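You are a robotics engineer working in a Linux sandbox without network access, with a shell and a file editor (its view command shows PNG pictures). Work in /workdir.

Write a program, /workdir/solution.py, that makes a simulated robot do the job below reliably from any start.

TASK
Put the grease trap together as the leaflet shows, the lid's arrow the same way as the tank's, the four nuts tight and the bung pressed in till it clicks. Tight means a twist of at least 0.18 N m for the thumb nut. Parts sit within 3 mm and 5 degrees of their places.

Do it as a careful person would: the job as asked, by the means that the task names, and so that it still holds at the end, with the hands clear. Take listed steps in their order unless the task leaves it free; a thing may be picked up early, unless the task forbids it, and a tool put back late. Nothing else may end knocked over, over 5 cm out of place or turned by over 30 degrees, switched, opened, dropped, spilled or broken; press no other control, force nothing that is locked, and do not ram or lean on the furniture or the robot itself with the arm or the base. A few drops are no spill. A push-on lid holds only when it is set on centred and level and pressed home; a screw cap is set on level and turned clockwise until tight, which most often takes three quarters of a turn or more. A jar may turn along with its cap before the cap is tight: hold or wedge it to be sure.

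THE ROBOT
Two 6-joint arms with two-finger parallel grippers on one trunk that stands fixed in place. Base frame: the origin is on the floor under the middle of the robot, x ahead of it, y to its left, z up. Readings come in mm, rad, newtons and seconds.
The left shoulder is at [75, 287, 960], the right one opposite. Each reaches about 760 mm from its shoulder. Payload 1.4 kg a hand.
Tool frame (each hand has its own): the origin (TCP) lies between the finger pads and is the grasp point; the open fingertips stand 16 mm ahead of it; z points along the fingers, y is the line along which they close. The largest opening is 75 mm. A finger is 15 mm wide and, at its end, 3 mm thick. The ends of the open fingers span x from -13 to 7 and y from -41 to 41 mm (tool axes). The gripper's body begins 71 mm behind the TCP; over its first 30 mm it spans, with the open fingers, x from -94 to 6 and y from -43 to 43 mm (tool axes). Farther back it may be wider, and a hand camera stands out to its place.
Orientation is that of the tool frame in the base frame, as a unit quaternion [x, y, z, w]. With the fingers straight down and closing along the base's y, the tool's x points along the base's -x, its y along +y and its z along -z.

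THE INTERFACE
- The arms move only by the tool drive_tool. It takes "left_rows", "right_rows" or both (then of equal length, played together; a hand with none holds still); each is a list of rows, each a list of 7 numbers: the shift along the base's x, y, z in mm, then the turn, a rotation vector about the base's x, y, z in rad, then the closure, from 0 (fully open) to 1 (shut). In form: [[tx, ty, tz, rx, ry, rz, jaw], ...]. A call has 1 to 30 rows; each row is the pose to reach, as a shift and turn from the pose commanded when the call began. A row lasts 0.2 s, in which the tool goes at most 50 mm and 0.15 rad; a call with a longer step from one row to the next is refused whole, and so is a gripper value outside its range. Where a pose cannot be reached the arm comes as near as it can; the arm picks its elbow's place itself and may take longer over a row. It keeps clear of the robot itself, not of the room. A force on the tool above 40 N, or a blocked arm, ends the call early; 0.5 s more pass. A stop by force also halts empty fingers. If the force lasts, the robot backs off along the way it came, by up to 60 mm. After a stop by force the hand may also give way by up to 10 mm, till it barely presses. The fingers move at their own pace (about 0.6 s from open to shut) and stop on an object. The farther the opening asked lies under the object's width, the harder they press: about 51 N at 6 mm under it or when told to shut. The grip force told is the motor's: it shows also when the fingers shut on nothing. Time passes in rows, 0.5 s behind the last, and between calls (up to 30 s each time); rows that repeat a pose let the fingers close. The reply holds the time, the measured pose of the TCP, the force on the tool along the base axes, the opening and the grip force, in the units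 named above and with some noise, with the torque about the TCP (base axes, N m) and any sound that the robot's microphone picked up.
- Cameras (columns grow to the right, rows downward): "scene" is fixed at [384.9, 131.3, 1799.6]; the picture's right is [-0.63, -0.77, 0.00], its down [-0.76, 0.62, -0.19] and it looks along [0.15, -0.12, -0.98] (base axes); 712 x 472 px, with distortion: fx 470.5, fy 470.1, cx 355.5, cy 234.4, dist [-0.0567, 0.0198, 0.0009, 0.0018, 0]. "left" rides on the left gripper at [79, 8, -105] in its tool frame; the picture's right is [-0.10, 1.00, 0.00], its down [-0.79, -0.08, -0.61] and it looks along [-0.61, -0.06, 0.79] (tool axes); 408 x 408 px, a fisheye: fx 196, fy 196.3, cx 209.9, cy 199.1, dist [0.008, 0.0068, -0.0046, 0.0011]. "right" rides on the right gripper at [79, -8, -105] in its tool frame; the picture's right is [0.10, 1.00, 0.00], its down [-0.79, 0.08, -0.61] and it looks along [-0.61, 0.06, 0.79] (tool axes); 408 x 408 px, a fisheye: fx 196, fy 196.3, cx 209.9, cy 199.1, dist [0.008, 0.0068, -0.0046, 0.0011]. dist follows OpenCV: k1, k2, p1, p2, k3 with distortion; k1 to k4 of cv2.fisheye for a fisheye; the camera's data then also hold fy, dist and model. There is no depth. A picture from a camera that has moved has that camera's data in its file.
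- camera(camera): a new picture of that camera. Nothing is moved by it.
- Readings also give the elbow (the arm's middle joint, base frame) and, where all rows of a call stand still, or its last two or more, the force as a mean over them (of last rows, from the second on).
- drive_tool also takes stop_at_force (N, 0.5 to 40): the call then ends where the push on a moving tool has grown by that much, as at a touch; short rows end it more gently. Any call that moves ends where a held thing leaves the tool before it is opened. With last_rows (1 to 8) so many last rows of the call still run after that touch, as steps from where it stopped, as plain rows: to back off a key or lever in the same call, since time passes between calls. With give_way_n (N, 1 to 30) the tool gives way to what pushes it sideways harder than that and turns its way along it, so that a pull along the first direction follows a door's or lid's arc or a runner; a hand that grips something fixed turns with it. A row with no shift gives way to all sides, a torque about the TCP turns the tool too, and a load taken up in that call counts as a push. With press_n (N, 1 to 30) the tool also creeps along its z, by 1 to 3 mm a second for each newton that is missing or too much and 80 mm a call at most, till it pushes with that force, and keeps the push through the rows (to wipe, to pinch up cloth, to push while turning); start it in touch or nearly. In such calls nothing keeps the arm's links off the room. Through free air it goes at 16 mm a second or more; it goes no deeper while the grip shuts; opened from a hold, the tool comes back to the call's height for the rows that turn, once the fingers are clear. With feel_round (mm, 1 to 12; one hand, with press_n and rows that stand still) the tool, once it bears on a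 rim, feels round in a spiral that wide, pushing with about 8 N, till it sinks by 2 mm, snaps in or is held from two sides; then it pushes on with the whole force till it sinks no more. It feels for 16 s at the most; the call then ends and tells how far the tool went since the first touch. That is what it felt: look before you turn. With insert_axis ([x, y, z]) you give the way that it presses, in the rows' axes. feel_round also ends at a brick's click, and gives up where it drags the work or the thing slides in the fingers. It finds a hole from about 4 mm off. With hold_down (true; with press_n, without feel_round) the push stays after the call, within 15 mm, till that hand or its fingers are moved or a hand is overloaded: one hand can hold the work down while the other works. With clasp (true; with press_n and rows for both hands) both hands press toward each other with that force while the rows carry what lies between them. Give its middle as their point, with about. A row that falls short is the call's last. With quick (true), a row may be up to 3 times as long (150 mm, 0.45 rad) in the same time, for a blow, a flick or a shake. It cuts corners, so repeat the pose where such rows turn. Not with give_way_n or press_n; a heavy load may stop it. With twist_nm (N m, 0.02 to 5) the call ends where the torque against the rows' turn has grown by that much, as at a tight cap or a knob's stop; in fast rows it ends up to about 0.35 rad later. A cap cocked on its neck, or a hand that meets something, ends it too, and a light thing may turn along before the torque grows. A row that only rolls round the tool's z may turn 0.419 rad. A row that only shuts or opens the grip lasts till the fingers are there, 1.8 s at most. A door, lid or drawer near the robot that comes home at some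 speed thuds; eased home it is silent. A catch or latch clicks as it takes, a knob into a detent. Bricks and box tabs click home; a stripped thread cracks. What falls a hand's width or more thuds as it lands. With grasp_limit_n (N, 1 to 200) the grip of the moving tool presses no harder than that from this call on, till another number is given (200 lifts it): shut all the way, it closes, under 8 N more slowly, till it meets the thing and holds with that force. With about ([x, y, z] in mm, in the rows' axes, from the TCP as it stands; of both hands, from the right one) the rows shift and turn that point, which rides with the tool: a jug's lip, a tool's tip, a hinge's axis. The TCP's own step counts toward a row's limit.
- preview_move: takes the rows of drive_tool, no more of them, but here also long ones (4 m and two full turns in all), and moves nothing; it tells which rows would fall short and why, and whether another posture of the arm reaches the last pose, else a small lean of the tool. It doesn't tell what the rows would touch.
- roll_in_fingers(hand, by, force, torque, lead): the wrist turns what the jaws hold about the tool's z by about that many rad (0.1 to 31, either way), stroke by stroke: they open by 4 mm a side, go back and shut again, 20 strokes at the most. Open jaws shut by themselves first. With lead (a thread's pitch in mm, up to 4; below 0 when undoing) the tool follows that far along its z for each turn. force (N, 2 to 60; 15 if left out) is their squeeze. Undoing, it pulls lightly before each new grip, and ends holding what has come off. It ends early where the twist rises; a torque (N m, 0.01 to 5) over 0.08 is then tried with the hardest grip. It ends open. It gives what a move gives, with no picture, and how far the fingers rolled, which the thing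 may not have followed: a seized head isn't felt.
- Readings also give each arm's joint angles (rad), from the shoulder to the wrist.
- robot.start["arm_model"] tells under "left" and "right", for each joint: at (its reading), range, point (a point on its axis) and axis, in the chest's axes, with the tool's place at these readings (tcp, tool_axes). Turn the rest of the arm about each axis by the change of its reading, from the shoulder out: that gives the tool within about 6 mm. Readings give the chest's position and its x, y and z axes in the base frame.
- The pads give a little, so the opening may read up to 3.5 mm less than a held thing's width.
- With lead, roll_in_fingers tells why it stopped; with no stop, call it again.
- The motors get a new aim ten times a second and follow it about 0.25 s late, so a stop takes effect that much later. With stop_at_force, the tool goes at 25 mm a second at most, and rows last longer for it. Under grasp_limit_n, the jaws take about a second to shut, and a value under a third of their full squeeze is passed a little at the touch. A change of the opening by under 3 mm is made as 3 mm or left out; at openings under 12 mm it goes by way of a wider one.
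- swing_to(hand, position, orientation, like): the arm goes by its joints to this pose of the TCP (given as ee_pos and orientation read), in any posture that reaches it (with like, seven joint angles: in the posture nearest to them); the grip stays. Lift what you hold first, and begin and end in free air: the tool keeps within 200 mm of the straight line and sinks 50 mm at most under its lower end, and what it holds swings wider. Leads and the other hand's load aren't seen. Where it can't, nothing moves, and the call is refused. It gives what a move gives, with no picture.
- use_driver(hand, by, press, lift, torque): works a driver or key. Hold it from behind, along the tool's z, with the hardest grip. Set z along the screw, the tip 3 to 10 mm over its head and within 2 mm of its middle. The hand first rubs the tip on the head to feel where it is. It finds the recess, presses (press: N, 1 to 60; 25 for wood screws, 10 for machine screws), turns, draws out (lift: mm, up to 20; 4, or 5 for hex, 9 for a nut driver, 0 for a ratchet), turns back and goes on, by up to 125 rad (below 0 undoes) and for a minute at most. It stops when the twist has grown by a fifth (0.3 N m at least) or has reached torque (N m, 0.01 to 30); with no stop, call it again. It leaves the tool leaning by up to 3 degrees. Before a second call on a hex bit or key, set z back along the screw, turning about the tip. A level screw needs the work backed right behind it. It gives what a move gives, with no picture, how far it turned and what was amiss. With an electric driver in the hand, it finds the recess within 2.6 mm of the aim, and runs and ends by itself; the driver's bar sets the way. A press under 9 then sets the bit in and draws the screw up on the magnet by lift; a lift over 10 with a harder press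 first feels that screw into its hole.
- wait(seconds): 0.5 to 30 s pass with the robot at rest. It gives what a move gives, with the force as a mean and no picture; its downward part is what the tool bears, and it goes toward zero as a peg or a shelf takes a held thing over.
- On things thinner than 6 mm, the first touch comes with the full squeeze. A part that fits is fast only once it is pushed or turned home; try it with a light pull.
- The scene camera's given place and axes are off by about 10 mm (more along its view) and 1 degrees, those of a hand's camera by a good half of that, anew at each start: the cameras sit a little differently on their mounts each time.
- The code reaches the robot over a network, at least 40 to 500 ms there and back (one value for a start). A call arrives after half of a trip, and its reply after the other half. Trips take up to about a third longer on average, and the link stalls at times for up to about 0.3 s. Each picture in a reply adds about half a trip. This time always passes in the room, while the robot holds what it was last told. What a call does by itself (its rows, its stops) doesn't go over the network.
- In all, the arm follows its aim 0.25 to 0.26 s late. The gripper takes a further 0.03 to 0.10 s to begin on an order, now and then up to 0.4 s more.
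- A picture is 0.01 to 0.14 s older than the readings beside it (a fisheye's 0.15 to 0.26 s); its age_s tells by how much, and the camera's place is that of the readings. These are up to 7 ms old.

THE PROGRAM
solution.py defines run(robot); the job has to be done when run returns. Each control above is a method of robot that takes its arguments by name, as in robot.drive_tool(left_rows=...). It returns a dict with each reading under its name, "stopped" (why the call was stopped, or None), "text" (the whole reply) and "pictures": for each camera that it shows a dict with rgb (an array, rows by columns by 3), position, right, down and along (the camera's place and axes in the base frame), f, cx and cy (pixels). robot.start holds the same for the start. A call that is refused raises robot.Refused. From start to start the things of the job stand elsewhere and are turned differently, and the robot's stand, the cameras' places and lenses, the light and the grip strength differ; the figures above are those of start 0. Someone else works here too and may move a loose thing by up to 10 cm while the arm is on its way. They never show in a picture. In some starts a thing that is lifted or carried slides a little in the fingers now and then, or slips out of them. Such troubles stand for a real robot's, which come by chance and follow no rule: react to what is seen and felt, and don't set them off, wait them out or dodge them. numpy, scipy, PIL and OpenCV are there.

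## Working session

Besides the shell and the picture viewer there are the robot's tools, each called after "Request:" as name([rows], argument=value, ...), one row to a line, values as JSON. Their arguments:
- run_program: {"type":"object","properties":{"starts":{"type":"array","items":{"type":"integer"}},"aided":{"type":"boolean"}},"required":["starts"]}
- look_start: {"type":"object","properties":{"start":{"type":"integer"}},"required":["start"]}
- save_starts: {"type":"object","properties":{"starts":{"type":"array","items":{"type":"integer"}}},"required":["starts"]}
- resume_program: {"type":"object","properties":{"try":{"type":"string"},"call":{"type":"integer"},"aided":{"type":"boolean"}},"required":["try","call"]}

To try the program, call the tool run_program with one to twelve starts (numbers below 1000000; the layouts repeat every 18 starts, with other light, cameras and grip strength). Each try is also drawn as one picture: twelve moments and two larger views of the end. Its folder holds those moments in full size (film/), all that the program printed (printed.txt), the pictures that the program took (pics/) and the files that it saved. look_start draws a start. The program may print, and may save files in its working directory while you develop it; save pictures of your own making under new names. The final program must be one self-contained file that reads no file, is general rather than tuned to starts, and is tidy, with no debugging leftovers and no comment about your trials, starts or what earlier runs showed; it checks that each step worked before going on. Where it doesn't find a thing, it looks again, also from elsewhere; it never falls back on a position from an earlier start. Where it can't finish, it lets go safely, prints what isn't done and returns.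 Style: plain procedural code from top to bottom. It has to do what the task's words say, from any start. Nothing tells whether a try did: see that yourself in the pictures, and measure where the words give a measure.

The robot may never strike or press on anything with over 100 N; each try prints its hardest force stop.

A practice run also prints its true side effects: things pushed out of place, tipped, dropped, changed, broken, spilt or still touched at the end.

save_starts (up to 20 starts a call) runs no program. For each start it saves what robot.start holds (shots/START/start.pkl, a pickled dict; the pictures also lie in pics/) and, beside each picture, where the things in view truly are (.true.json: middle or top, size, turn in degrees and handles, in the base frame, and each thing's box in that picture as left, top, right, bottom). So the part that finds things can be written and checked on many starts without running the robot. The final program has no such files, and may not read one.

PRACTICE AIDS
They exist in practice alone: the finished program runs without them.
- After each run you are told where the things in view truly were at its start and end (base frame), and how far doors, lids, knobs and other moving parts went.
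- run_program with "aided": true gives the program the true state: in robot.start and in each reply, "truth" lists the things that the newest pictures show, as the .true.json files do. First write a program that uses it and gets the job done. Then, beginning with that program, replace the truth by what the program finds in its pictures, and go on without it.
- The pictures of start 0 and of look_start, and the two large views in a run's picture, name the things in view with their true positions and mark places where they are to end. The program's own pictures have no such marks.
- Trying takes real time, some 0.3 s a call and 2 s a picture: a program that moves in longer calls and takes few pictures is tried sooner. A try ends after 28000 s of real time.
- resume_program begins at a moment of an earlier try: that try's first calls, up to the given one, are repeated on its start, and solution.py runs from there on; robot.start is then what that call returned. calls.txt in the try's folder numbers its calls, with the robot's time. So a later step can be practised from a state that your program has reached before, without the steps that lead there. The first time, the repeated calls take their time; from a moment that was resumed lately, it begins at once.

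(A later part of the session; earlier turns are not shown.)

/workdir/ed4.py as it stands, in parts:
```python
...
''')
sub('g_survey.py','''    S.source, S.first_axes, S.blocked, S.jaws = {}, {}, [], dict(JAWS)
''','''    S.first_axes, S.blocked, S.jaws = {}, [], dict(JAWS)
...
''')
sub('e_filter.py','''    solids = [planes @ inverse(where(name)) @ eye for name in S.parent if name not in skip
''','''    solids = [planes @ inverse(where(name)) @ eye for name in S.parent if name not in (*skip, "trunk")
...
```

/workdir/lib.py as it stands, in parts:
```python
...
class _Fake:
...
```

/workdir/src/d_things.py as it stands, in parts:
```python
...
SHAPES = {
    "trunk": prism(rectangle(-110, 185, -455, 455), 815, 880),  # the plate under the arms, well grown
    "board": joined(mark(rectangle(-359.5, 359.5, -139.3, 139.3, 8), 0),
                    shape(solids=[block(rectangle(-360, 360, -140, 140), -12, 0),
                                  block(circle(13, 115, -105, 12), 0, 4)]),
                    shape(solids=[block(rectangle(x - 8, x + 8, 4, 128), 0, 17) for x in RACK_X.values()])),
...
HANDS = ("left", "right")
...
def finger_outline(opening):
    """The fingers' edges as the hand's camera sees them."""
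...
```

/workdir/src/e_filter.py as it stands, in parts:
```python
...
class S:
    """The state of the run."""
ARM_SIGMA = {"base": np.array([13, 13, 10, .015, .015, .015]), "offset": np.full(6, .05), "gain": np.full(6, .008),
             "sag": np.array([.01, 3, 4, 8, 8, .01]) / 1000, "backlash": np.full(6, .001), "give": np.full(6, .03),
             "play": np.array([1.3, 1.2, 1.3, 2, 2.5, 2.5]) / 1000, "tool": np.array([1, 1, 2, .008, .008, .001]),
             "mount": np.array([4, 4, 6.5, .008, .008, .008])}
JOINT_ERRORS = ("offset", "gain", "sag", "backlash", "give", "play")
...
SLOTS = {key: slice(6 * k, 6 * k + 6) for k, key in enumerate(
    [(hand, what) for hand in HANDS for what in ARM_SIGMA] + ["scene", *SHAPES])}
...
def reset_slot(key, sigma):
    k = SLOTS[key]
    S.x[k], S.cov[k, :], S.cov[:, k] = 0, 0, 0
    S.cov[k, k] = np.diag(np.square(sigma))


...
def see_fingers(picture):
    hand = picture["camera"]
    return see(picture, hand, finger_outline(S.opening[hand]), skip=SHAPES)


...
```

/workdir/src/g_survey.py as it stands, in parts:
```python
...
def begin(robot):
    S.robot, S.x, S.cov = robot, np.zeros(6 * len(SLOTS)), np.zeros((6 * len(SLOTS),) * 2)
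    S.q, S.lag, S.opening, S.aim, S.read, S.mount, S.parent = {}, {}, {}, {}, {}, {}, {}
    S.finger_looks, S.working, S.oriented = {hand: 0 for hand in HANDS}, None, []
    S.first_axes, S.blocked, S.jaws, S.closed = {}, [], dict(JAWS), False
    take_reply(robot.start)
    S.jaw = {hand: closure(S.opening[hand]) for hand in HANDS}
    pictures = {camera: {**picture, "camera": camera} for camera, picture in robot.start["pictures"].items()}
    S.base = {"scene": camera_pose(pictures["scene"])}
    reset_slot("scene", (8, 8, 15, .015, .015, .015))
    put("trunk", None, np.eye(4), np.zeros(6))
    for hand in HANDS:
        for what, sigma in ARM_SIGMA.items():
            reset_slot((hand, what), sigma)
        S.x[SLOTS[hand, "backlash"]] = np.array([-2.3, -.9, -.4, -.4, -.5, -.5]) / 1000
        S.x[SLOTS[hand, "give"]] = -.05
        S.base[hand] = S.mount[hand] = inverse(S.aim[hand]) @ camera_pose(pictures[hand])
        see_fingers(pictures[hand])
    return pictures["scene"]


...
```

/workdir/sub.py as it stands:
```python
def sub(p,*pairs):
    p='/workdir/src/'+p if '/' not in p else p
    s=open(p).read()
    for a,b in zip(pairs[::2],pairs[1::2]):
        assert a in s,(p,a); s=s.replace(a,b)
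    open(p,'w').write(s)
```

```bash
cd /workdir && export OMP_NUM_THREADS=1 OPENBLAS_NUM_THREADS=1 && cat > ed5.py <<'E'
from sub import sub
sub('e_filter.py','"mount": np.array([4, 4, 6.5, .008, .008, .008])','"mount": np.array([4, 4, 8.5, .008, .008, .008])',
'finger_outline(S.opening[hand]), skip=SHAPES)','finger_outline(S.opening[hand]), skip=SHAPES, least=.74)')
sub('g_survey.py','''        see_fingers(pictures[hand])
''','''        for doubt in (1, 1.5, 2):
            reset_slot((hand, "mount"), doubt * ARM_SIGMA["mount"])
            if see_fingers(pictures[hand]):
                break
''')
E
python3 ed5.py && cat > s69.py <<'E'
from lib import *
import os,sys,lib
lib.log=lambda *a:None
for n in (206,203,198,9,15):
  for k in range(6):
    lib.begin(lib._Fake(n))
    print(n,[S.x[SLOTS[h,'mount']][:3].round(0).tolist() for h in HANDS],end=' ')
  print()
E
python3 s69.py | cut -c1-330; cat src/h_grip.py
```

```text
206 [[-4.0, -6.0, -28.0], [0.0, 2.0, -2.0]] 206 [[-4.0, -6.0, -28.0], [0.0, 2.0, -2.0]] 206 [[-4.0, -6.0, -28.0], [0.0, 2.0, -2.0]] 206 [[-4.0, -6.0, -28.0], [0.0, 2.0, -2.0]] 206 [[-4.0, -6.0, -28.0], [0.0, 2.0, -2.0]] 206 [[-4.0, -6.0, -28.0], [0.0, 2.0, -2.0]] 
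203 [[2.0, -6.0, -21.0], [-2.0, -1.0, -3.0]] 203 [[2.0, -5.0, -21.0], [-2.0, -1.0, -3.0]] 203 [[2.0, -5.0, -21.0], [-2.0, -1.0, -3.0]] 203 [[2.0, -6.0, -21.0], [-2.0, -1.0, -3.0]] 203 [[2.0, -5.0, -21.0], [-2.0, -1.0, -3.0]] 203 [[2.0, -5.0, -21.0], [-2.0, -1.0, -3.0]] 
198 [[5.0, -1.0, 3.0], [7.0, -3.0, 19.0]] 198 [[5.0, -1.0, 3.0], [7.0, -3.0, 19.0]] 198 [[5.0, -1.0, 3.0], [7.0, -3.0, 19.0]] 198 [[5.0, -1.0, 3.0], [7.0, -3.0, 19.0]] 198 [[5.0, -1.0, 3.0], [7.0, -3.0, 19.0]] 198 [[5.0, -1.0, 3.0], [7.0, -3.0, 19.0]] 
9 [[6.0, 3.0, -8.0], [5.0, -2.0, -7.0]] 9 [[6.0, 3.0, -8.0], [5.0, -2.0, -7.0]] 9 [[6.0, 3.0, -8.0], [5.0, -2.0, -7.0]] 9 [[6.0, 3.0, -8.0], [5.0, -2.0, -7.0]] 9 [[6.0, 3.0, -8.0], [5.0, -2.0, -7.0]] 9 [[6.0, 3.0, -8.0], [5.0, -2.0, -7.0]] 
15 [[-1.0, 3.0, -6.0], [-6.0, 5.0, -4.0]] 15 [[-1.0, 2.0, -7.0], [-6.0, 5.0, -4.0]] 15 [[-1.0, 3.0, -7.0], [-6.0, 5.0, -4.0]] 15 [[-1.0, 2.0, -7.0], [-6.0, 5.0, -4.0]] 15 [[-1.0, 2.0, -7.0], [-6.0, 4.0, -4.0]] 15 [[-1.0, 3.0, -6.0], [-6.0, 5.0, -4.0]] 


# ---------------------------------------------------------------- taking and leaving

ALL_ROUND, BOTH_WAYS = np.arange(0, 360, 15) * DEG, (0, np.pi)
PAD = np.array([2., 0, 10])  # the middle of the pads' ends, in the tool's frame
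HARDEST = 200
# For each thing: the opening to take it, the openings that hold it, the opening to leave it, its height above the pads.
JAWS = {"strainer": (72, (48, 60), 63, 26), "pipe": (44, (23, 30), 35, 26), "lid": (34, (12, 18), 34, 30),
        "bung": (36, (13, 19), 30, 25), **{name: (26, (1.2, 4.6), 14, 36) for name in SLOT_X},
        **{nut: (42, (23.5, 30), 42, 25) for nut in NUTS}}
JAWS_ON_HANDLE = (30, (8, 15), 24, 26)  # the strainer, taken by its handle


def grip_at(point, tilt, bearing=0.):
    """The tool's pose that has the pads' ends at a point, fingers tilted toward the bearing."""
    return pose(point, tool_axes(bearing, tilt)) @ pose(-PAD)


def grip_above(height, tilt, bearing=0.):
    """The grip on an upright round thing that keeps the fingertips just above a height."""
    return grip_at((0, 0, height + 4.8 * np.cos(tilt) + 5.4 * np.sin(tilt)), tilt, bearing)


def backed(tool, height):
    """The tool drawn up and back, in the upright plane between its fingers."""
    ahead = unit(np.cross(tool[:3, 1], UP))
    return pose(height * (UP - ahead * np.clip(ahead @ tool[:3, 2], -.5, .5))) @ tool


def hand_room(tool, opening, scene):
    """How near the hand comes to the things of a scene; the parts that its camera cannot watch need more room."""
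    fingers = fingers_at(opening)
    unseen = distance(apply(tool, np.vstack([BODY_POINTS, fingers[fingers[:, 0] < -45]])), scene)
    return min(distance(apply(tool, fingers), scene), unseen - 3, unseen / 2.5)


def room_from_above(tool, opening, scene):
    return min(hand_room(M, opening, scene) for M in (tool, backed(tool, 15), backed(tool, 36), raised(tool, 30)))


def ease(hand, tool, opening, scene, rise):
    """How well the hand gets to a pose from above; negative if it hardly does."""
    reach = min(reach_margin(hand, tool), reach_margin(hand, raised(tool, rise)) + 3)
    if reach < -10:
        return reach - 100
    room, q = room_from_above(tool, opening, scene), true_joints(hand, tool)[0]
    return (.35 * min(reach, 22) + 3 * min(reach - 6, 0) + 4 * min(room - 4, 0) + .15 * min(room, 20)
            - 2 * abs(q[4] - np.pi / 2) - abs(q[5])
            - 15 * sum(size_of(between(tool, M)) < 14 for M in S.blocked))


def opening_for(name):
    return S.jaws[name][2 if S.parent[name] == "tank" and name != "lid" else 0]


def stop_short(name, tool, scene):
    """How far above its place a thing must be left to slide on, for the hand to keep clear of the tank."""
    heights = range(0, 40, 2) if name in ("strainer", *SLOT_X) else [0]
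    return next((h for h in heights if hand_room(raised(tool, h), S.jaws[name][2], scene) > 2), heights[-1])


def leaving_ease(hand, name, tool, scene, rise):
    short = stop_short(name, tool, scene) if reach_margin(hand, tool) > -10 else 0
    return ease(hand, raised(tool, short), S.jaws[name][2], scene, rise - short) - .5 * short


def stand(name):
    """The pose of a thing if it stood quite upright."""
    return pose(where(name)[:3, 3], rot_z(heading(where(name)[:3, 0])))


def alike_turns(name):
    """The turns about its upright axis after which a thing is as before."""
    return [pose(R=rot_z(turn)) for turn in ((0,) if name == "lid" else ALL_ROUND if name in ROUND else BOTH_WAYS)]


def choose_grip(name, styles, goal, rise):
    """Picks the hand and the style of grip that suit both where the thing is and where it is to go.

    Gives the score, the hand, and the tool's pose on the thing for taking and for leaving.
    A plate may be taken with the little lean that its rack allows."""
    scene, start, end = obstacles(name), stand(name), where("tank") @ goal
    leans = (0, -2.5, 2.5) if name in SLOT_X and S.parent[name] == "board" else (0,)
    options = []
    for hand in HANDS:
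        for style, cost in styles:
            grips = [turn @ style for turn in alike_turns(name)]
            leave, k = max((leaving_ease(hand, name, end @ grip, scene, rise), k) for k, grip in enumerate(grips))
            for lean, grip in product(leans, grips):
                grip = pose(R=rot_y(lean * DEG)) @ grip
                score = ease(hand, start @ grip, opening_for(name), scene, 20) + leave - cost - 1.5 * abs(lean)
                options.append((score, hand, grip, grips[k]))
    plan = max(options, key=lambda option: option[0])
    log("plan", name, float(plan[0]), plan[1], "lean %.1f" % (plan[2][2, 1] / DEG), apply(plan[2], PAD), np.arccos(-plan[3][2, 2]) / DEG, "take reach/room", round(reach_margin(plan[1], start @ plan[2])), round(hand_room(start @ plan[2], opening_for(name), scene), 1), "short", stop_short(name, end @ plan[3], scene), "leave reach/room", [round(reach_margin(plan[1], raised(end @ plan[3], h))) for h in (0, rise)], round(hand_room(end @ plan[3], S.jaws[name][2], scene), 1))  #dev
    return plan


def park(hand):
    bearing = .5 * SIDE[hand]
    travel(hand, pose(shoulder(hand) + rot_z(bearing) @ (250, 0, 60), tool_axes(bearing, 0)))


def look_round(hand, tool):
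    """Goes to a viewpoint and gets the hand's bearings from all that stands in view."""
    travel(hand, leaned_into_reach(hand, tool), FULL_OPENING)
    picture = snapshot(hand)
    see_kit(picture)
    for name in obstacles("trunk"):
        see(picture, name, least=.62)
    see_fingers(picture)
    find(picture, "tank")
    return picture


def use(hand):
    """Takes the other hand out of the way and lets this one get its bearings."""
    if S.working != hand and (S.working or np.linalg.norm((where(OTHER[hand]) - where("tank"))[:2, 3]) < 520):
        park(OTHER[hand])
    S.working = hand
    if hand not in S.oriented:
        for k, spot in enumerate([(-40 * SIDE[hand], -130, 290), (40, -60, 240)]):
            spot = apply(where("tank"), spot)
            look_round(hand, pose(spot, tool_axes(heading(spot - shoulder(hand)) - .5 * k * SIDE[hand], 25 * DEG)))
        S.oriented.append(hand)


def in_fingers(hand, name):
    return S.jaw[hand] > .99 and S.jaws[name][1][0] < S.opening[hand] < S.jaws[name][1][1]


def holds_well(hand, name):
    """Whether the carried thing still lies in the fingers so that it can be brought to its place."""
    goal, rise = S.errand
    grip = inverse(local_pose(name))
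    shift = size_of(between(S.grip, grip))
    firm = apply(grip, PAD)[2] < PLATE_HEIGHT[name] - 3 if name in SLOT_X else shift < 13
    planned, now = (leaving_ease(hand, name, where("tank") @ goal @ M, obstacles(name), rise) for M in (S.grip, grip))
    log("  holds", float(shift), apply(grip, PAD), float(planned), float(now))  #dev
    return shift < 4 or firm and now > planned - 12


def see_load(picture):
    """Checks that the carried thing lies in the fingers as before, and notes it if it has slid down or swung."""
    hand = picture["camera"]
    name, before, change = held_by(hand), S.cov.copy(), None
    still, pads = try_fit(picture, name)[0], inverse(local_pose(name)) @ pose(PAD)
    slide = (0, 0, min(7, SHAPES[name]["edges"][:, 2].max() / 5), 0, 0, 0)
    swing = (2, .1, 2, .1 * DEG, (2.5 + np.hypot(*pads[:2, 3]) / 15) * DEG, .1 * DEG)
    top = still["score"] if still else 0
    for sigma, frame, doubt in ((slide, np.eye(4), 3), (swing, pads, 10)):
        loosen(name, sigma, frame)
        fit, seen, H = try_fit(picture, name)
        log("  load", name, *["(%d %.2f %.1f %s)" % (f["count"], f["match"], f["score"], between(seen, f["pose"]) * (1, 1, 1, 57, 57, 57)) for f in (still, fit) if f])  #dev
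        if fit and fit["match"] > .6 and fit["score"] - doubt > top:
            step = between(seen, fit["pose"])
            if step[2] < -1.5 or sigma is swing and size_of(step) > 2:
                top, change = fit["score"] - doubt, (S.cov.copy(), fit, seen, H)
    S.cov = change[0] if change else before
    if change:
        log("  SLID", between(change[2], change[1]["pose"]) * (1, 1, 1, 57, 57, 57))  #dev
        absorb(hand, name, *change[1:])
        tell(name)  #dev
        if not holds_well(hand, name):
            raise Trouble(f"the {name} has shifted in the fingers")


def show_plate(hand, name):
    """A hand's camera sees its plate only edge on, so the other hand's camera looks how it lies in the fingers."""
    other, spot = OTHER[hand], apply(where("tank"), (0, -40, 165))
    facing = rot_z(heading(spot - shoulder(hand)) - .3 * SIDE[hand] - np.pi / 2)
    move(hand, leaned_into_reach(hand, raised(where(hand), .7 * (spot - where(name)[:3, 3])[2])))
    travel(hand, leaned_into_reach(hand, pose(spot, facing) @ inverse(local_pose(name))))
    confirm(hand, "tank")
    way = (spot - shoulder(other)) * (1, 1, 0)
    viewpoint = spot - unit(way) * max(170, np.linalg.norm(way) - 540) + 100 * UP
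    try:
        for tilt in (25, 50):
            picture = look_round(other, pose(viewpoint, tool_axes(heading(way), tilt * DEG)))
        watch(hand)
        still, before = try_fit(picture, name)[0], local_pose(name)  #dev
        log("shown", *((still["count"], float(still["match"]), float(still["score"])) if still else ()))  #dev
        pads = inverse(local_pose(name)) @ pose(PAD)
        swings = [pads @ pose(R=rot_y(angle * DEG)) @ inverse(pads) for angle in range(-48, 49, 16)]
        for shifts in ((0,), (-25, 25), (-75, -50, 50, 75)):
            guesses = [where(name) @ swing @ pose((0, y, 0)) for swing in swings for y in shifts]
            if best_guess(picture, name, hand, guesses, (.3, 8, 8, 6 * DEG, .5 * DEG, .5 * DEG), GOOD_MATCH, 0):
                break
        log("  SLID" if np.linalg.norm(between(before, local_pose(name)) * (1, 1, 1, 57, 57, 57)) > 5 else "  shown off", between(before, local_pose(name)) * (1, 1, 1, 57, 57, 57))  #dev
        tell(name)  #dev
    finally:
        park(other)


def watch(hand, *names, load=True):
    """Looks at the tank, which a touch may have shifted, at the named things, and at what the hand carries."""
    loosen("tank", (.4, .4, 0, 0, 0, .1 * DEG))
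    found = look(hand, "tank", *names)
    name = held_by(hand)
    if name and not in_fingers(hand, name):
        raise Trouble(f"the {name} has left the fingers")
    if name and load and name not in SLOT_X:
        see_load(S.picture)
    tell(name) if name else 0  #dev
    return found


def check_arrow(picture):
    """The lid's outline fits both ways round; its label tells which way the arrow points."""
    turned = pose(R=rot_z(np.pi))
    fits = [try_fit(picture, "lid", label)[0] for label in (LID_LABEL, placed(turned, LID_LABEL))]
    if all(fits) and fits[1]["match"] > fits[0]["match"] + .5:
        put("lid", S.parent["lid"], where("lid") @ turned)
        raise Trouble("the lid lies the other way round")


def confirm(hand, name):
    """Makes sure that a thing is where it is thought to be, before the hand closes in on it."""
    for camera in (hand, "scene"):
        picture = snapshot(camera)
        see_kit(picture)
        if name != "tank":
            see(picture, "tank", least=GOOD_MATCH)
        before = where(name)
        found = find(picture, name)
        if found is False:
            seek(hand, name)
            raise Trouble(f"the {name} was not where it was thought to be")
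        if np.linalg.norm(between(before, where(name)) * (1, 1, 1, 0, 0, 60 * (name not in ROUND))) > 20:
            raise Trouble(f"the {name} has moved")
        if name == "lid":
            check_arrow(picture)
        if found:
            return


def close_in(hand, name, grip, opening, hover):
    """Brings the open fingers round a thing, to a tool pose given in its frame."""
    use(hand)
    loosen(name, (1, 1, 0, 0, 2 * DEG * (name in SLOT_X), .5 * DEG))
    travel(hand, leaned_into_reach(hand, raised(backed(stand(name) @ grip, hover), 30)), opening)
    confirm(hand, name)
    move(hand, backed(stand(name) @ grip, hover), 10)
    confirm(hand, name)
    settle(hand, backed(stand(name) @ grip, hover), 1.5, 4)
    tell(name) if name != "tank" else 0  #dev
    move(hand, stand(name) @ grip, 8)
    get_round(hand, name, grip)


def get_round(hand, name, grip):
    """Corrects by sight the pose of the open fingers round a thing."""
    for _ in range(3):
        look(hand, "board", *sorted({"tank", name}, key=lambda other: other == name))
        log("closing in", between(stand(name) @ grip, where(hand)) * (1, 1, 1, 57, 57, 57), *rd(hand))  #dev
        if (np.array(miss(hand, stand(name) @ grip, PAD)) < (1.2, 1.8, .018)).all():
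            break
        settle(hand, stand(name) @ grip, 1, 1.5, .015, PAD)
    log("closed in", between(stand(name) @ grip, where(hand)) * (1, 1, 1, 57, 57, 57))  #dev
    if max(miss(hand, stand(name) @ grip, PAD)) > 6:
        S.blocked.append(stand(name) @ grip)
        raise Trouble(f"the fingers do not get round the {name}")


def lift_out(hand, name):
    """Lifts the thing just gripped straight up, pulling a little harder while it sticks."""
    start, foot = where(hand), where(name)[2, 3]
    for pull in (0, 1.5, 3, 5):
        drive(hand, pressing(hand, line(where(hand), raised(start, 26), 5), pull * UP, where(name)[:3, 3]))
        log("lifted", float(pull), where(name)[2, 3] - foot, between(raised(start, 26), where(hand)) * (1, 1, 1, 57, 57, 57), *rd(hand))  #dev
        if where(name)[2, 3] > foot + 20:
            return True
    return False


def grasp(hand, name, grip, leave):
    """Shuts the fingers on a thing, notes how it lies between them and lifts it a little."""
    lies, support, place = inverse(where(hand)) @ stand(name) @ grip, S.parent[name], where(name)
    set_jaws(hand, 0, HARDEST)
    log("shut", *rd(hand))  #dev
    if not in_fingers(hand, name):
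        raise Trouble(f"the {name} is not in the fingers")
    lies = pose(lies[:3, 3] * (1, 0, 1), rot_y(turn_vector(lies[:3, :3])[1]))
    put(name, hand, where(hand) @ lies @ inverse(leave), np.zeros(6))
    loosen(name, (.7, .3, .7, .5 * DEG, .7 * DEG, .5 * DEG), leave @ pose(PAD))
    S.grip = leave
    if not lift_out(hand, name) or not in_fingers(hand, name):
        put(name, support, place)
        raise Trouble(f"the {name} does not come up")


def grip_anew(hand, name):
    """Stands a plate that has shifted on the board, lets it settle between slack fingers and grips it afresh."""
    def worth(spot):
        sight = np.linspace(apply(spot @ S.grip, S.base[hand][:3, 3]), apply(spot, (0, -40, 20)), 20)
        return ease(hand, spot @ S.grip, 12, scene, 30) + min(distance(sight, scene), 4)

    scene, crept = obstacles(name), apply(inverse(local_pose(name)), PAD) - apply(S.grip, PAD)
    spot = max((where("board") @ pose(xyz) @ turn for xyz in PLATE_SPOTS for turn in alike_turns(name)), key=worth)
    log("spot", apply(inverse(where("board")), spot[:3, 3]), float(worth(spot)))  #dev
    swing = turn_vector((S.grip @ local_pose(name))[:3, :3])[0]
    corner = np.array([0, -np.copysign(HALF_PLATE, swing), 0])
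    place = inverse(where("tank")) @ spot @ pose(corner, rot_x(swing)) @ pose(-corner)
    carry(hand, name, raised(place, 35))
    line_up(hand, name, raised(place, 14), 2, .03)
    guide(hand, name, [raised(place, -2)])
    watch(hand)
    middle = apply(where(name), corner) - spot[:3, :3] @ corner
    put(name, "board", on_ground(middle, heading(spot[:3, 0])), (1, 6, .3, .2 * DEG, 4 * DEG, 2 * DEG))
    tool = where(name) @ pose((0, crept[1], 0)) @ S.grip
    try:
        for _ in range(8):
            step = raised(tool, max(where(hand)[2, 3] - tool[2, 3] - 10, 0))
            poses = line(where(hand), step, 4) + [step] * 3
            drive(hand, pressing(hand, poses, -2 * UP, apply(step, PAD)), grasp_limit_n=2)
            log("slack", between(tool, where(hand)) * (1, 1, 1, 57, 57, 57), float(where(hand)[2, 3] - tool[2, 3]), *rd(hand))  #dev
            if where(hand)[2, 3] < tool[2, 3] + 5:
                break
        drive(hand, [wanted_joints(hand, where(hand))] * 4, [1, 1, closure(12), closure(12)])
        get_round(hand, "tank", inverse(where("tank")) @ where(name) @ S.grip)
        tell(name)  #dev
    finally:
        grasp(hand, name, S.grip, S.grip)


def set_back(hand, name):
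    """Sets the carried thing down on the board."""
    scene = obstacles(name)
    places = [inverse(where("tank")) @ where("board") @ SPARE_PLACE[name] @ turn for turn in alike_turns(name)]
    place = max(places, key=lambda place: ease(hand, tool_for(name, place), S.jaws[name][0], scene, 25))
    travel(hand, leaned_into_reach(hand, tool_for(name, raised(place, 28))))
    look(hand, "board", "tank")
    for height in (8, -3):
        move(hand, leaned_into_reach(hand, tool_for(name, raised(place, height))), 5)
    put(name, "board", on_ground(where(name)[:3, 3], heading(where(name)[:3, 0])), SET_DOWN)
    let_go(hand, S.jaws[name][0], 40)


def rake_out(name):
    """Sweeps a small thing out from under the tank's flange with the shut fingers, leaned away from the wall."""
    spot = apply(inverse(where("tank")), where(name)[:3, 3])
    inward = pose(R=where("tank")[:3, :3] @ rot_z(heading(np.clip(spot[:2], -WALL, WALL) - spot[:2])))
    scene, options = obstacles(name), []
    for hand, side, turn, tilt, lean, depth in product(HANDS, (1, -1), (60, 75, 90, 105), (-5, 10, 25, 40),
                                                       (25, 30, 35, 40), (10, 13, 17, 22)):
        axes = rot_z(side * turn * DEG) @ rot_x(-side * lean * DEG) @ tool_axes(0, tilt * DEG)
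        flank = rot_z((turn - 90) * DEG)[:, 0]
        behind = np.array([depth, 3 + 22 * flank[1], 15])
        points = [(depth - 35, -28, 50), (depth, -28, 15), behind, behind - (depth + 30) * flank]
        path = [inward @ pose(np.multiply(p, (1, side, 1)), axes) @ pose(-PAD) for p in points]
        poses = [pose(where(name)[:3, 3]) @ M for M in path]
        reach = min(reach_margin(hand, M) for M in poses)
        if reach > -4:
            room = min(hand_room(M, 0, scene) for M in poses)
            options.append((min(reach, 20) / 4 + 6 * min(room - 3.5, 0) + depth - .2 * lean, hand, path))
            options[-1] += ((side, turn, tilt, lean, depth, round(reach), round(room, 1)),)  #dev
    if not options:
        raise Trouble(f"no hand gets behind the {name}")
    log("rake", spot, *[(round(o[0], 1), o[1], o[3]) for o in sorted(options, key=lambda option: -option[0])[:2]])  #dev
    options = [o[:3] for o in options]  #dev
    _, hand, path = max(options, key=lambda option: option[0])
    use(hand)
    travel(hand, pose(where(name)[:3, 3]) @ path[0], 0)
    confirm(hand, name)
    move(hand, pose(where(name)[:3, 3]) @ path[1], 7)
    for _ in range(2):
        look(hand, "board", "tank", name)
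        settle(hand, pose(where(name)[:3, 3]) @ path[1], 1, 1.5, .02, PAD)
    poses = [pose(where(name)[:3, 3]) @ M for M in path]
    tell(name)  #dev
    drive(hand, commands_along(hand, way_through(poses[1:], 5)))
    put(name, "board", on_ground(apply(where(hand), PAD) + 21 * unit((poses[3] - poses[2])[:3, 3]), 0), SET_DOWN)
    move(hand, leaned_into_reach(hand, raised(where(hand), 35)), 7)
    find(snapshot(hand), name)
    tell(name)  #dev


def take(name, styles, goal, rise):
    """Picks a thing up and tells with which hand.  One that is held already gets a new grip if it needs one."""
    hand, S.errand = S.parent[name], (goal, rise)
    if hand in HANDS:
        if name in SLOT_X or S.setbacks % 2 and holds_well(hand, name):
            return hand
        set_back(hand, name)
    score, hand, grip, leave = choose_grip(name, styles, goal, rise)
    if hand not in S.oriented:
        use(hand)
        score, hand, grip, leave = choose_grip(name, styles, goal, rise)
    if name in ("bung", *NUTS) and S.parent[name] == "board":
        if room_from_above(stand(name) @ grip, opening_for(name), obstacles("trunk", "board", "bung", *NUTS)) < 2:
            rake_out(name)
            raise Trouble(f"the {name} stood too near the tank")
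    if score < -100:
        raise Trouble(f"no hand reaches both the {name} and its place")
    close_in(hand, name, grip, opening_for(name), S.jaws[name][3])
    checkpoint("round " + name)  #dev
    support = S.parent[name]
    grasp(hand, name, grip, leave)
    if support == "board" and name not in SLOT_X:
        move(hand, leaned_into_reach(hand, backed(where(hand), 12)), 7)
        look(hand, "board", name)
        see_load(S.picture)
    tell(name)  #dev
    checkpoint("took " + name)  #dev
    return hand


def tool_for(name, place):
    """The tool's pose that has the carried thing at a place in the tank's frame."""
    return where("tank") @ place @ inverse(local_pose(name))


def off(name, place):
    """How far a thing is from a place in the tank's frame: level, in height, and in tilt."""
    gap = between(where("tank") @ place, where(name))
    return np.hypot(gap[0], gap[1]), gap[2], np.hypot(gap[3], gap[4])


def carry(hand, name, place):
    """Carries the thing to a place in the tank's frame and makes sure that the tank is still there."""
    travel(hand, leaned_into_reach(hand, tool_for(name, place)))
    confirm(hand, "tank")


def line_up(hand, name, place, level, angle, load=True):
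    """Lowers the carried thing to a place and corrects it by sight."""
    watch(hand, load=load)
    guide(hand, name, [place], 7)
    for _ in range(4):
        watch(hand, load=load)
        aim, point = tool_for(name, place), local_pose(name)[:3, 3]
        if (np.array(miss(hand, aim, point)) <= (1.2 * level, 3.5, 1.2 * angle)).all():
            break
        settle(hand, aim, level, 3, angle, point)


def guide(hand, name, places, step=5, spot=(0, 0, 0), push=(0, 0, 0)):
    """Leads the carried thing through places, with a push (N) at a spot of it; places and push in the tank's frame."""
    poses = way_through([where(hand)] + [tool_for(name, place) for place in places], step) or [where(hand)]
    spots = [apply(tool @ local_pose(name), spot) for tool in poses]
    drive(hand, pressing(hand, poses, where("tank")[:3, :3] @ push, spots))


def pressing(hand, poses, forces, spots):
    """Joint commands that follow the poses and push at a spot with a force (N); both may vary from pose to pose."""
    forces, spots = (np.broadcast_to(v, (len(poses), 3)) for v in (forces, spots))
    return [q + arm_jacobian(hand, q, spot)[:3].T @ force / 1000 / STIFFNESS
            for q, force, spot in zip(commands_along(hand, poses), forces, spots)]


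def jiggle(hand, name, place, spot, force, size, turn=0., rows=28, push=(0, 0, 0)):
    """Presses a spot of the carried thing down and rubs it to and fro about its place, to find a hole or a slot."""
    tool, at = tool_for(name, place), apply(where("tank") @ place, spot)
    t = np.arange(1, rows + 1)
    fade = np.minimum(1, (rows - t) / 3)
    angle = heading(where("tank")[:3, 0]) + (RANDOM.uniform(0, 7) + .27 * t) * (name not in SLOT_X)
    shifts = np.c_[np.cos(angle), np.sin(angle), 0 * t] * (size * fade * np.sin(t * np.pi / 4))[:, None]
    yaws = turn * fade * np.sin(.6 * t)
    poses = [pose(at + shift, rot_z(yaw)) @ pose(-at) @ tool for shift, yaw in zip(shifts, yaws)]
    ways = unit(np.diff(shifts, axis=0, prepend=0))
    drive(hand, pressing(hand, poses, force * (.3 * ways - UP) + where("tank")[:3, :3] @ push, at + shifts))


def let_go(hand, opening, rise):
    """Eases off whatever push there is, opens the fingers and draws the hand up."""
    tool = where(hand)
    drive(hand, [wanted_joints(hand, tool)] * 3, [S.jaw[hand], closure(opening), closure(opening)])
    move(hand, leaned_into_reach(hand, raised(tool, rise)), 7)


def leave_thing(hand, name, rise=35):
    """Lets go of the thing in or on the tank."""
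    put(name, "tank", where(name), (.8, .8, 1.2, .7 * DEG, .7 * DEG, .7 * DEG))
    let_go(hand, S.jaws[name][2], rise)


def seated(hand, name, goal, level=2.5, height=4.5):
    """Looks whether a thing that was let go sits in its place."""
    found = watch(hand, name)[name]
    tell(name)  #dev
    log("left", found, np.array(off(name, goal)) * (1, 1, 57))  #dev
    return found is not False and (np.array(off(name, goal)) < (level, height, 4 * DEG)).all()


def check_seat(hand, name, goal, **tolerance):
    if not seated(hand, name, goal, **tolerance):
        raise Trouble(f"the {name} does not sit in its place")


def check_inside(hand, name, goal, sigma, **tolerance):
    """Looks into the tank from one side of a thing and, if that leaves doubt, from the other."""
    for shift in (-30, 100):
        put(name, "tank", where("tank") @ goal, sigma)
        spot = apply(where("tank"), (goal[0, 3] + shift * SIDE[hand], -30, 200))
        travel(hand, leaned_into_reach(hand, pose(spot, tool_axes(heading(spot - shoulder(hand)), 20 * DEG))))
        if seated(hand, name, goal, **tolerance):
            return
    raise Trouble(f"the {name} does not sit in its place")


def recover():
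    """After a step went wrong, trusts the bearings less and brings the working hand into a safe state."""
    hand = S.working
    if hand is None:
        return
    S.cov[SLOTS[hand, "offset"], SLOTS[hand, "offset"]] += .003 ** 2 * np.eye(6)
    loosen("tank", (1.5, 1.5, 0, 0, 0, .4 * DEG))
    name = held_by(hand)
    if name and not in_fingers(hand, name):
        last = where(name)
        put(name, "board", on_ground(last[:3, 3], heading(last[:3, 0])))
        let_go(hand, max(S.jaws[name][2], 20), 50)
        seek(hand, name)
    elif name:
        move(hand, leaned_into_reach(hand, raised(where(hand), 20)), 7)
    else:
        let_go(hand, S.opening[hand] + 12 * (S.jaw[hand] > .99), 50)
```

```bash
cd /workdir && cat src/d_things.py | sed -n 1,140p; for r in runs/074*; do echo $r; grep -aE "shown|SLID" $r/printed.txt | cut -c1-130 | head -12; done
```

```text
# ---------------------------------------------------------------- the things of the job
# Each frame has its origin in the middle of the thing's underside; the arrows of tank and lid are +x.

FLANGE_TOP, STUD_TOP, RIB_TOP, TANK_FLOOR, SPIGOT_TOP, LID_THICKNESS = 114, 132, 106, 18, 38, 6
WALL = np.array([109, 64])
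STUDS = [(-108, 74), (108, 74), (108, -74), (-108, -74)]
SLOT_X = {"screen": -35, "baffle": 10, "weir": 55}
PLATE_HEIGHT, HALF_PLATE = {"screen": 90, "baffle": 92, "weir": 72}, 60.8
RACK_X = {"screen": 290, "baffle": 190, "weir": 240}
STRAINER_X, SPIGOT_X, BUNG_HOLE_X, BUNG_PLUG, THREAD_PITCH = -73, 84, 80, 6.2, 1
NUTS = ["nut 1", "nut 2", "nut 3", "nut 4"]
FACING_FRONT = rot_x(90 * DEG)
LID_LABEL = mark(rectangle(-60.2, 60.2, -60.2, -29.9), LID_THICKNESS, YELLOW)

SHAPES = {
    "trunk": prism(rectangle(-110, 185, -455, 455), 815, 880),  # the plate under the arms, well grown
    "board": joined(mark(rectangle(-359.5, 359.5, -139.3, 139.3, 8), 0),
                    shape(solids=[block(rectangle(-360, 360, -140, 140), -12, 0),
                                  block(circle(13, 115, -105, 12), 0, 4)]),
                    shape(solids=[block(rectangle(x - 8, x + 8, 4, 128), 0, 17) for x in RACK_X.values()])),
    "tank": joined(
        mark(rectangle(-122, 122, -86, 86, 8), FLANGE_TOP),
        rim(rectangle(-107, 107, -62, 62), TANK_FLOOR, FLANGE_TOP, 15),
        walls(107, 62, 122, 86, FLANGE_TOP - 3, FLANGE_TOP),
        walls(107, 62, 109.5, 64.5, 14, FLANGE_TOP - 2),
        shape([outline_edges(rectangle(-109.2, 109.2, -64, 64), 13, FLANGE_TOP - 3, top=False)],
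              [block(rectangle(-108, 108, -63, 63), 14, TANK_FLOOR)]),
        placed(pose((0, -65.2, 0), FACING_FRONT), mark(rectangle(-60, 60, 58.9, 88.6), 0, YELLOW)),
        placed(pose((0, 0, 84), rot_y(-90 * DEG)), prism(circle(19.8), 109.5, 132)),
        placed(pose((0, 0, 40), rot_y(90 * DEG)), prism(circle(19.3), 109.5, 132.3, DARK)),
        shape(solids=[block(rectangle(x - 5, x + 5, y - 5, y + 5), TANK_FLOOR, RIB_TOP)
                      for x in SLOT_X.values() for y in (-57, 57)]),
        prism(circle(10.3, SPIGOT_X), TANK_FLOOR, SPIGOT_TOP, bottom=False),
        *[prism(circle(2.8, x, y, 16), FLANGE_TOP, STUD_TOP) for x, y in STUDS]),
    "screen": joined(plate(HALF_PLATE, PLATE_HEIGHT["screen"]),
                     *[placed(pose(R=rot_z(turn) @ rot_y(-90 * DEG)), mark(rectangle(11, 81, -51, 51), 1.5))
                       for turn in (0, np.pi)]),
    "baffle": plate(HALF_PLATE, PLATE_HEIGHT["baffle"], BLUE),
    "weir": plate(HALF_PLATE, PLATE_HEIGHT["weir"], YELLOW),
    "strainer": joined(shape([outline_edges(rectangle(-57.6, 57.6, -28.6, 28.6), 0, 78, rim=2.5)]),
                       rim(rectangle(-55.2, 55.2, -26, 26), 0, 78, 2.5),
                       shape(solids=[block(rectangle(-57.6, 57.6, -28.6, 28.6), 0, 78)]),
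                       prism(rectangle(-5.8, 5.8, -25.5, 25.5), 78, 91.5, bottom=False)),
    "pipe": joined(prism(circle(13.9), 0, 80), rim(circle(10.9), 0, 80, 3)),
    "lid": joined(prism(rectangle(-121.8, 121.8, -85.8, 85.8, 8), 0, LID_THICKNESS),
                  prism(rectangle(-38.5, 38.5, -7.3, 7.3), LID_THICKNESS, 31.6),
                  LID_LABEL,
                  rim(circle(11.3, BUNG_HOLE_X), 0, LID_THICKNESS),
                  *[rim(circle(3.5, x, y, 12), 0, LID_THICKNESS) for x, y in STUDS]),
    "bung": joined(prism(circle(9.1), .5, BUNG_PLUG, ORANGE, top=False, upright=False),
                   prism(circle(14.4), BUNG_PLUG, 10.5, ORANGE), prism(circle(8.5), 10.5, 24, bottom=False)),
    **{nut: joined(prism(circle(13.25), 5.5, 18, RED), prism(circle(7.8), 0, 5.5, RED, top=False),
                   mark(circle(3, sides=12), 18, DARK)) for nut in NUTS},
}
# Down in the dark tank, only the strainer's bright rim and its handle show.
STRAINER_IN_TANK = joined(mark(rectangle(-58.5, 58.5, -29, 29), 78.9, LIGHT),
                          mark(rectangle(-55.2, 55.2, -25.7, 25.7)[::-1], 78.9, LIGHT),
                          shape(solids=[block(rectangle(-57.6, 57.6, -28.6, 28.6), 0, 78.9)]),
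                          prism(rectangle(-5.8, 5.8, -25.5, 25.5), 78.9, 92, bottom=False))
CLOSED_TANK = joined(SHAPES["tank"], placed(pose((0, 0, FLANGE_TOP)), SHAPES["lid"]))

# Where the parts board keeps each part.  This only tells where to look first.
BOARD_PLACE = {"tank": pose((0, 42, 0)), "strainer": pose((215, -75, 0)), "pipe": pose((325, -75, 0)),
               "lid": pose((-262, 0, 0), rot_z(90 * DEG)), "bung": pose((115, -105, 1)),
               **{name: pose((x, 66, 0)) for name, x in RACK_X.items()},
               **{nut: pose((-125 + 60 * k, -105, 0)) for k, nut in enumerate(NUTS)}}
# Free places on the board, to set a part down for a new grip.
SPARE_PLACE = {**BOARD_PLACE, "pipe": pose((275, -75, 0)), "bung": pose((65, -100, 0))}
PLATE_SPOTS = [(154, 35, 0), (160, 66, 0), (215, 40, 0), (215, 66, 0), (265, 66, 0)]
# The places in the tank's frame, as the leaflet shows them.
GOAL = {"strainer": pose((STRAINER_X, .4, TANK_FLOOR), rot_z(90 * DEG)), "pipe": pose((SPIGOT_X, 0, TANK_FLOOR)),
        "lid": pose((0, 0, FLANGE_TOP)), "bung": pose((BUNG_HOLE_X, 0, FLANGE_TOP + LID_THICKNESS - BUNG_PLUG)),
        **{name: pose((x, 0, TANK_FLOOR)) for name, x in SLOT_X.items()}}
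WEIGHT = {"screen": 1.1, "baffle": .8, "weir": .8, "strainer": 1., "pipe": .3, "lid": 3., "bung": .1,
          **{nut: .1 for nut in NUTS}}  # newtons


def kit_shape(places):
    return joined(SHAPES["board"], *[placed(M, SHAPES[name]) for name, M in places.items()])


# ---------------------------------------------------------------- the arms

HANDS = ("left", "right")
SIDE, OTHER = {"left": 1, "right": -1}, {"left": "right", "right": "left"}
JOINT_LOW = np.array([-2.583, -1.535, .035, -1.535, .035, -2.059])
JOINT_HIGH = np.array([3.019, 2.059, 3.054, 1.535, 3.106, 2.059])
STIFFNESS = np.array([80, 80, 80, 10, 10, 10.])  # N m per rad
FRICTION = np.array([5, 15, 14, 9, 8, 8.]) / 1000  # how far a joint trails its command
JERK = np.array([1.2, 2.5, 3.5, 4, 2.5, 2]) / 1000  # by how much a joint misses a small step
JOINT_SETS = np.array(list(np.ndindex(*[2] * 6)))[1:]
UPPER_ARM, FOREARM, ELBOW_KINK = 264, np.hypot(245, 60), np.arctan2(60, 245)
FLIP = np.diag([-1., 1, -1])
FULL_OPENING = 75
# A finger, from tip to root: z, outer face, and z, x, y of its slanted far edge; y counts from the pad.
FINGER = np.array([(14.8, 3., 14.8, -2.3, -.4), (6.8, 4.2, 6.8, -11.7, -.1), (-1.2, 5.5, -1.2, -19.7, .3),
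                   (-13.2, 7.8, -11.2, -27.8, .7), (-25.2, 12.7, -21.2, -35.9, 1.1),
                   (-37.2, 17.5, -31.2, -44.2, 1.5), (-49.2, 22.2, -41.2, -52.9, 2.)])
FINGER_FRONT = 7.4


def shoulder(hand):
    return np.array([60, 300 * SIDE[hand], 960.])


def arm_chain(hand, q):
    """The tool's pose, and a point on and the direction of each joint's axis."""
    s = SIDE[hand]
    R0 = rot_z(-s * q[0])
    R1 = R0 @ rot_y(q[1])
    R2 = R1 @ rot_y(q[2] - np.pi / 2)
    R3 = R2 @ rot_y(q[3] - np.pi / 2)
    R4 = R3 @ rot_x(s * (q[4] - np.pi / 2))
    R5 = R4 @ rot_z(s * q[5])
    points = np.cumsum([shoulder(hand), R0 @ (20, 0, 0), R1 @ (0, 0, UPPER_ARM), R2 @ (245, 0, 60),
                        R3 @ (0, 0, -74), np.zeros(3)], axis=0)
    axes = np.array([-s * UP, R0[:, 1], R0[:, 1], R0[:, 1], s * R3[:, 0], s * R4[:, 2]])
    return pose(points[5] + R5 @ (-44, 0, -166.3), R5 @ FLIP), points, axes


def arm_jacobian(hand, q, point=None):
    """Shift of a point (the TCP if none) and turn of the tool for each joint's turn, in base axes."""
    tool, points, axes = arm_chain(hand, q)
    return np.hstack([np.cross(axes, (tool[:3, 3] if point is None else point) - points), axes]).T


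def arm_joints(hand, tool, least_bend=0.):
    """The joint angles for a tool pose, and how far the arm must stretch (516 at the most)."""
    s = SIDE[hand]
    wrist = apply(tool, (-44, 0, -166.3)) - shoulder(hand)
    bearing = heading(wrist)
    M = rot_z(-bearing) @ tool[:3, :3] @ FLIP
    pitch = np.arctan2(M[0, 2], M[2, 2])
    x, z = np.hypot(wrist[0], wrist[1]) - 20 + 74 * np.sin(pitch), wrist[2] + 74 * np.cos(pitch)
    stretch = np.hypot(x, z)
    cosine = (stretch ** 2 - UPPER_ARM ** 2 - FOREARM ** 2) / (2 * UPPER_ARM * FOREARM)
    bend = np.arccos(np.clip(cosine, -1, np.cos(least_bend)))
    lift = np.arctan2(x, z) - np.arctan2(FOREARM * np.sin(bend), UPPER_ARM + FOREARM * np.cos(bend))
    return np.array([-s * bearing, lift, bend + ELBOW_KINK, pitch + np.pi - lift - bend - ELBOW_KINK,
runs/074_start195
runs/074_start196
runs/074_start197
runs/074_start198
runs/074_start199
runs/074_start200
runs/074_start201
runs/074_start202
runs/074_start203
runs/074_start204
runs/074_start205
runs/074_start206
```

```bash
cd /workdir && cat tl.sh; cat tl.py | head -40; for n in 195 196 197 198 199 200 201 202 203 204 205 206; do echo == $n; ./tl.sh 074_start$n "shown|SLID" 110 | head -12; done
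```

```text
#!/bin/bash
d=$(ls -d /workdir/runs/$1* | tail -1); echo $d
grep -E "${2:-==|truth|SLID|shown|holds|TROUBLE|spot|slack|closed in|shut|in slot|left |EXC}" $d/dev.txt | grep -v "  see " | sed 's/  */ /g' | cut -c1-${3:-150}
import pickle,cv2,numpy as np,glob,sys
np.set_printoptions(precision=2,suppress=True,linewidth=200)
def rundir(n): return glob.glob('/workdir/runs/%03d_*'%int(n))[0]
def load(n): return pickle.load(open(rundir(n)+'/log.pkl','rb'))
def sheet(ims,cols,scale=1.,path='/workdir/v/a.png',labels=None,gamma=1.):
    out=[]
    for i,im in enumerate(ims):
        im=np.ascontiguousarray(im[:,:,::-1])
        if gamma!=1: im=(255*(im/255.)**gamma).astype(np.uint8)
        if scale!=1: im=cv2.resize(im,None,fx=scale,fy=scale,interpolation=cv2.INTER_CUBIC if scale>1 else cv2.INTER_AREA)
        if labels is not None: cv2.putText(im,str(labels[i]),(4,16),0,0.5,(0,255,0),1)
        out.append(im)
    H=max(o.shape[0] for o in out);W=max(o.shape[1] for o in out)
    out=[np.pad(o,((0,H-o.shape[0]),(0,W-o.shape[1]),(0,0))) for o in out]
    while len(out)%cols: out.append(np.zeros_like(out[0]))
    cv2.imwrite(path,np.vstack([np.hstack(out[i:i+cols]) for i in range(0,len(out),cols)]))
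def plot(series,title='',w=300,h=220,line=True):
    im=np.full((h,w,3),255,np.uint8);xs=np.concatenate([np.asarray(s[0],float) for s in series]);ys=np.concatenate([np.asarray(s[1],float) for s in series])
    x0,x1,y0,y1=xs.min(),xs.max()+1e-9,ys.min(),ys.max()+1e-9
    X=lambda x:(36+(np.asarray(x)-x0)/(x1-x0)*(w-42));Y=lambda y:(h-16-(np.asarray(y)-y0)/(y1-y0)*(h-32))
    def ticks(a,b):
        s=10**np.floor(np.log10((b-a)/3));s*=1 if (b-a)/s<7 else 2 if (b-a)/s<14 else 5
        return np.arange(np.ceil(a/s)*s,b,s)
    for t in ticks(y0,y1): cv2.line(im,(36,int(Y(t))),(w,int(Y(t))),(220,220,220));cv2.putText(im,'%g'%round(t,4),(0,int(Y(t))+4),0,.35,(0,0,0))
    for t in ticks(x0,x1): cv2.line(im,(int(X(t)),14),(int(X(t)),h-14),(220,220,220));cv2.putText(im,'%g'%round(t,4),(int(X(t))-8,h-3),0,.35,(0,0,0))
    for s,c in zip(series,[(0,0,255),(255,0,0),(0,150,0),(200,0,200),(0,170,170),(0,0,0)]*3):
        P=np.c_[X(s[0]),Y(s[1])].astype(int)
        if line: cv2.polylines(im,[P],False,c,1,cv2.LINE_AA)
        for p in P: cv2.circle(im,tuple(map(int,p)),1,c,-1)
    cv2.putText(im,title,(40,11),0,.4,(0,0,0));return im
== 195
/workdir/runs/074_start195
[28] shown 149 0.77 29.80
[28] shown off [-0.3 -0.4 -1.5 -0.2 -0.2 0.6]
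[72] shown 85 0.67 18.21
[72] shown off [0. 0. 0. 0. 0. 0.]
[116] shown 77 0.82 23.44
[116] shown off [-0.2 0. 1.7 0.1 -0. 0.3]
== 196
/workdir/runs/074_start196
[30] shown 130 0.75 22.77
[30] SLID [-0.1 -0.7 10.6 0. -0.2 0.4]
[56] shown 128 0.69 10.19
[56] shown off [-0.1 0.1 3.7 -0.4 -0.2 0.4]
[80] shown 129 0.76 24.06
[80] shown off [-0.2 -1. -0.6 -0.1 -0.2 0.6]
[132] shown 73 0.68 16.87
[132] shown off [0. 0. 0. 0. 0. 0.]
[172] shown 66 0.83 23.25
[172] shown off [-0. -1.4 -1.5 -0.4 0. -0.1]
== 197
/workdir/runs/074_start197
[29] shown 156 0.78 32.58
[29] shown off [-0.3 -0. -1.4 -0.2 -0.1 0.4]
[74] shown 88 0.69 19.36
[74] shown off [0. 0. 0. 0. 0. 0.]
[120] shown 79 0.86 27.75
[120] shown off [-0.2 -0.9 0.5 -0.4 0.1 -0. ]
== 198
/workdir/runs/074_start198
[61] shown 162 0.78 37.74
[61] shown off [ 0.1 -2.3 -0. -0.7 0. 0.1]
[110] shown 91 0.67 20.38
[110] shown off [0. 0. 0. 0. 0. 0.]
[148] shown 82 0.84 31.04
[148] shown off [ 0. -1.8 0.2 -0.6 0. -0. ]
== 199
/workdir/runs/074_start199
[25] shown 142 0.80 32.90
[25] shown off [-0.3 0.4 0.1 0.1 -0.2 0.7]
[70] shown 80 0.73 21.09
[70] shown off [-0.1 -0.9 0.3 -0.2 0. -0.1]
[113] shown 72 0.86 26.30
[113] shown off [ 0. -2. 0.7 -0.2 0.2 -0.3]
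== 200
/workdir/runs/074_start200
[25] shown 144 0.76 28.75
[25] shown off [-0.2 0.6 -1.1 -0.2 -0.2 0.6]
[71] shown 82 0.70 19.77
[71] shown off [-0.1 0.1 -0.1 -0. -0. -0. ]
[119] shown 74 0.83 23.98
[119] shown off [-0.1 -2.2 1.8 -0.6 -0. 0.2]
[155] SLID [-0.1 -0.1 1.9 -0.1 -0.5 -0.3]
[230] SLID [ 0.6 -0. -3.9 0.1 -0.6 0. ]
== 201
/workdir/runs/074_start201
[22] shown 140 0.78 28.63
[22] shown off [-0.2 -0.9 -1.8 -0.2 -0.3 0.7]
[64] shown 79 0.69 19.05
[64] shown off [0. 0. 0. 0. 0. 0.]
[111] shown 72 0.83 25.09
[111] shown off [-0.1 -0.4 1.1 0.1 0.1 -0.1]
[151] SLID [ 0.2 -0.4 2.2 -0.4 -0.9 -0.2]
== 202
/workdir/runs/074_start202
[30] shown 150 0.77 26.06
[30] shown off [-0.4 1.9 -0.6 -0.5 -0.4 0.6]
[74] shown 85 0.68 16.12
[74] shown off [-0.2 -1.4 -0.6 -0.1 -0.1 0.2]
[129] shown 77 0.80 22.20
[129] shown off [-0.2 -1.5 0.5 -0.7 0. 0.1]
[180] SLID [ 1.7 -0.3 1. -0. -1.2 -0.2]
[259] SLID [ 0.6 0.1 -4.3 0.1 -1.4 -0.1]
== 203
/workdir/runs/074_start203
[59] shown 155 0.76 29.43
[59] shown off [ 0.2 1. -0.5 0.1 0.3 -0.3]
[96] shown 87 0.68 21.32
[96] shown off [0. 0. 0. 0. 0. 0.]
[131] shown 77 0.85 23.69
[131] shown off [ 0. -0.1 -3.4 -0.1 -0.1 0. ]
[254] SLID [ 0.8 0.1 -4.1 0.2 -0.5 0.1]
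== 204
/workdir/runs/074_start204
[75] shown 161 0.82 45.55
[75] shown off [ 0.1 1.7 -0.1 0.2 -0.3 0.1]
[114] shown 90 0.70 20.27
[114] shown off [0. 0. 0. 0. 0. 0.]
[153] shown 82 0.85 31.99
[153] shown off [-0.1 -1.9 0.1 -0.3 -0.1 0.1]
== 205
/workdir/runs/074_start205
[30] shown 136 0.78 26.90
[30] shown off [-0.2 1.7 -0.3 0.5 -0.1 0.6]
[76] shown 77 0.69 17.67
[76] shown off [0. 0. 0. 0. 0. 0.]
[113] shown 70 0.85 26.66
[113] shown off [-0. -1.8 0.5 -0.2 0. 0.1]
[161] SLID [-0.3 0.1 2.2 -0. -0.5 -0.3]
== 206
/workdir/runs/074_start206
[46] shown 120 0.69 7.95
[46] SLID [ 0. -52.4 -20.3 -32. 0.1 0.1]
[85] shown 120 0.68 11.34
[85] SLID [-0. 4.5 -9.7 -3.9 -0. 0.3]
[108] shown 119 0.63 7.35
[108] SLID [-0.1 17.8 -8.7 1.1 -0. 0.2]
[146] shown 122 0.62 9.45
[146] shown off [0. 0. 0. 0. 0. 0.]
[175] shown 121 0.64 10.05
[175] shown off [0. 0. 0. 0. 0. 0.]
[198] shown 120 0.61 7.15
```

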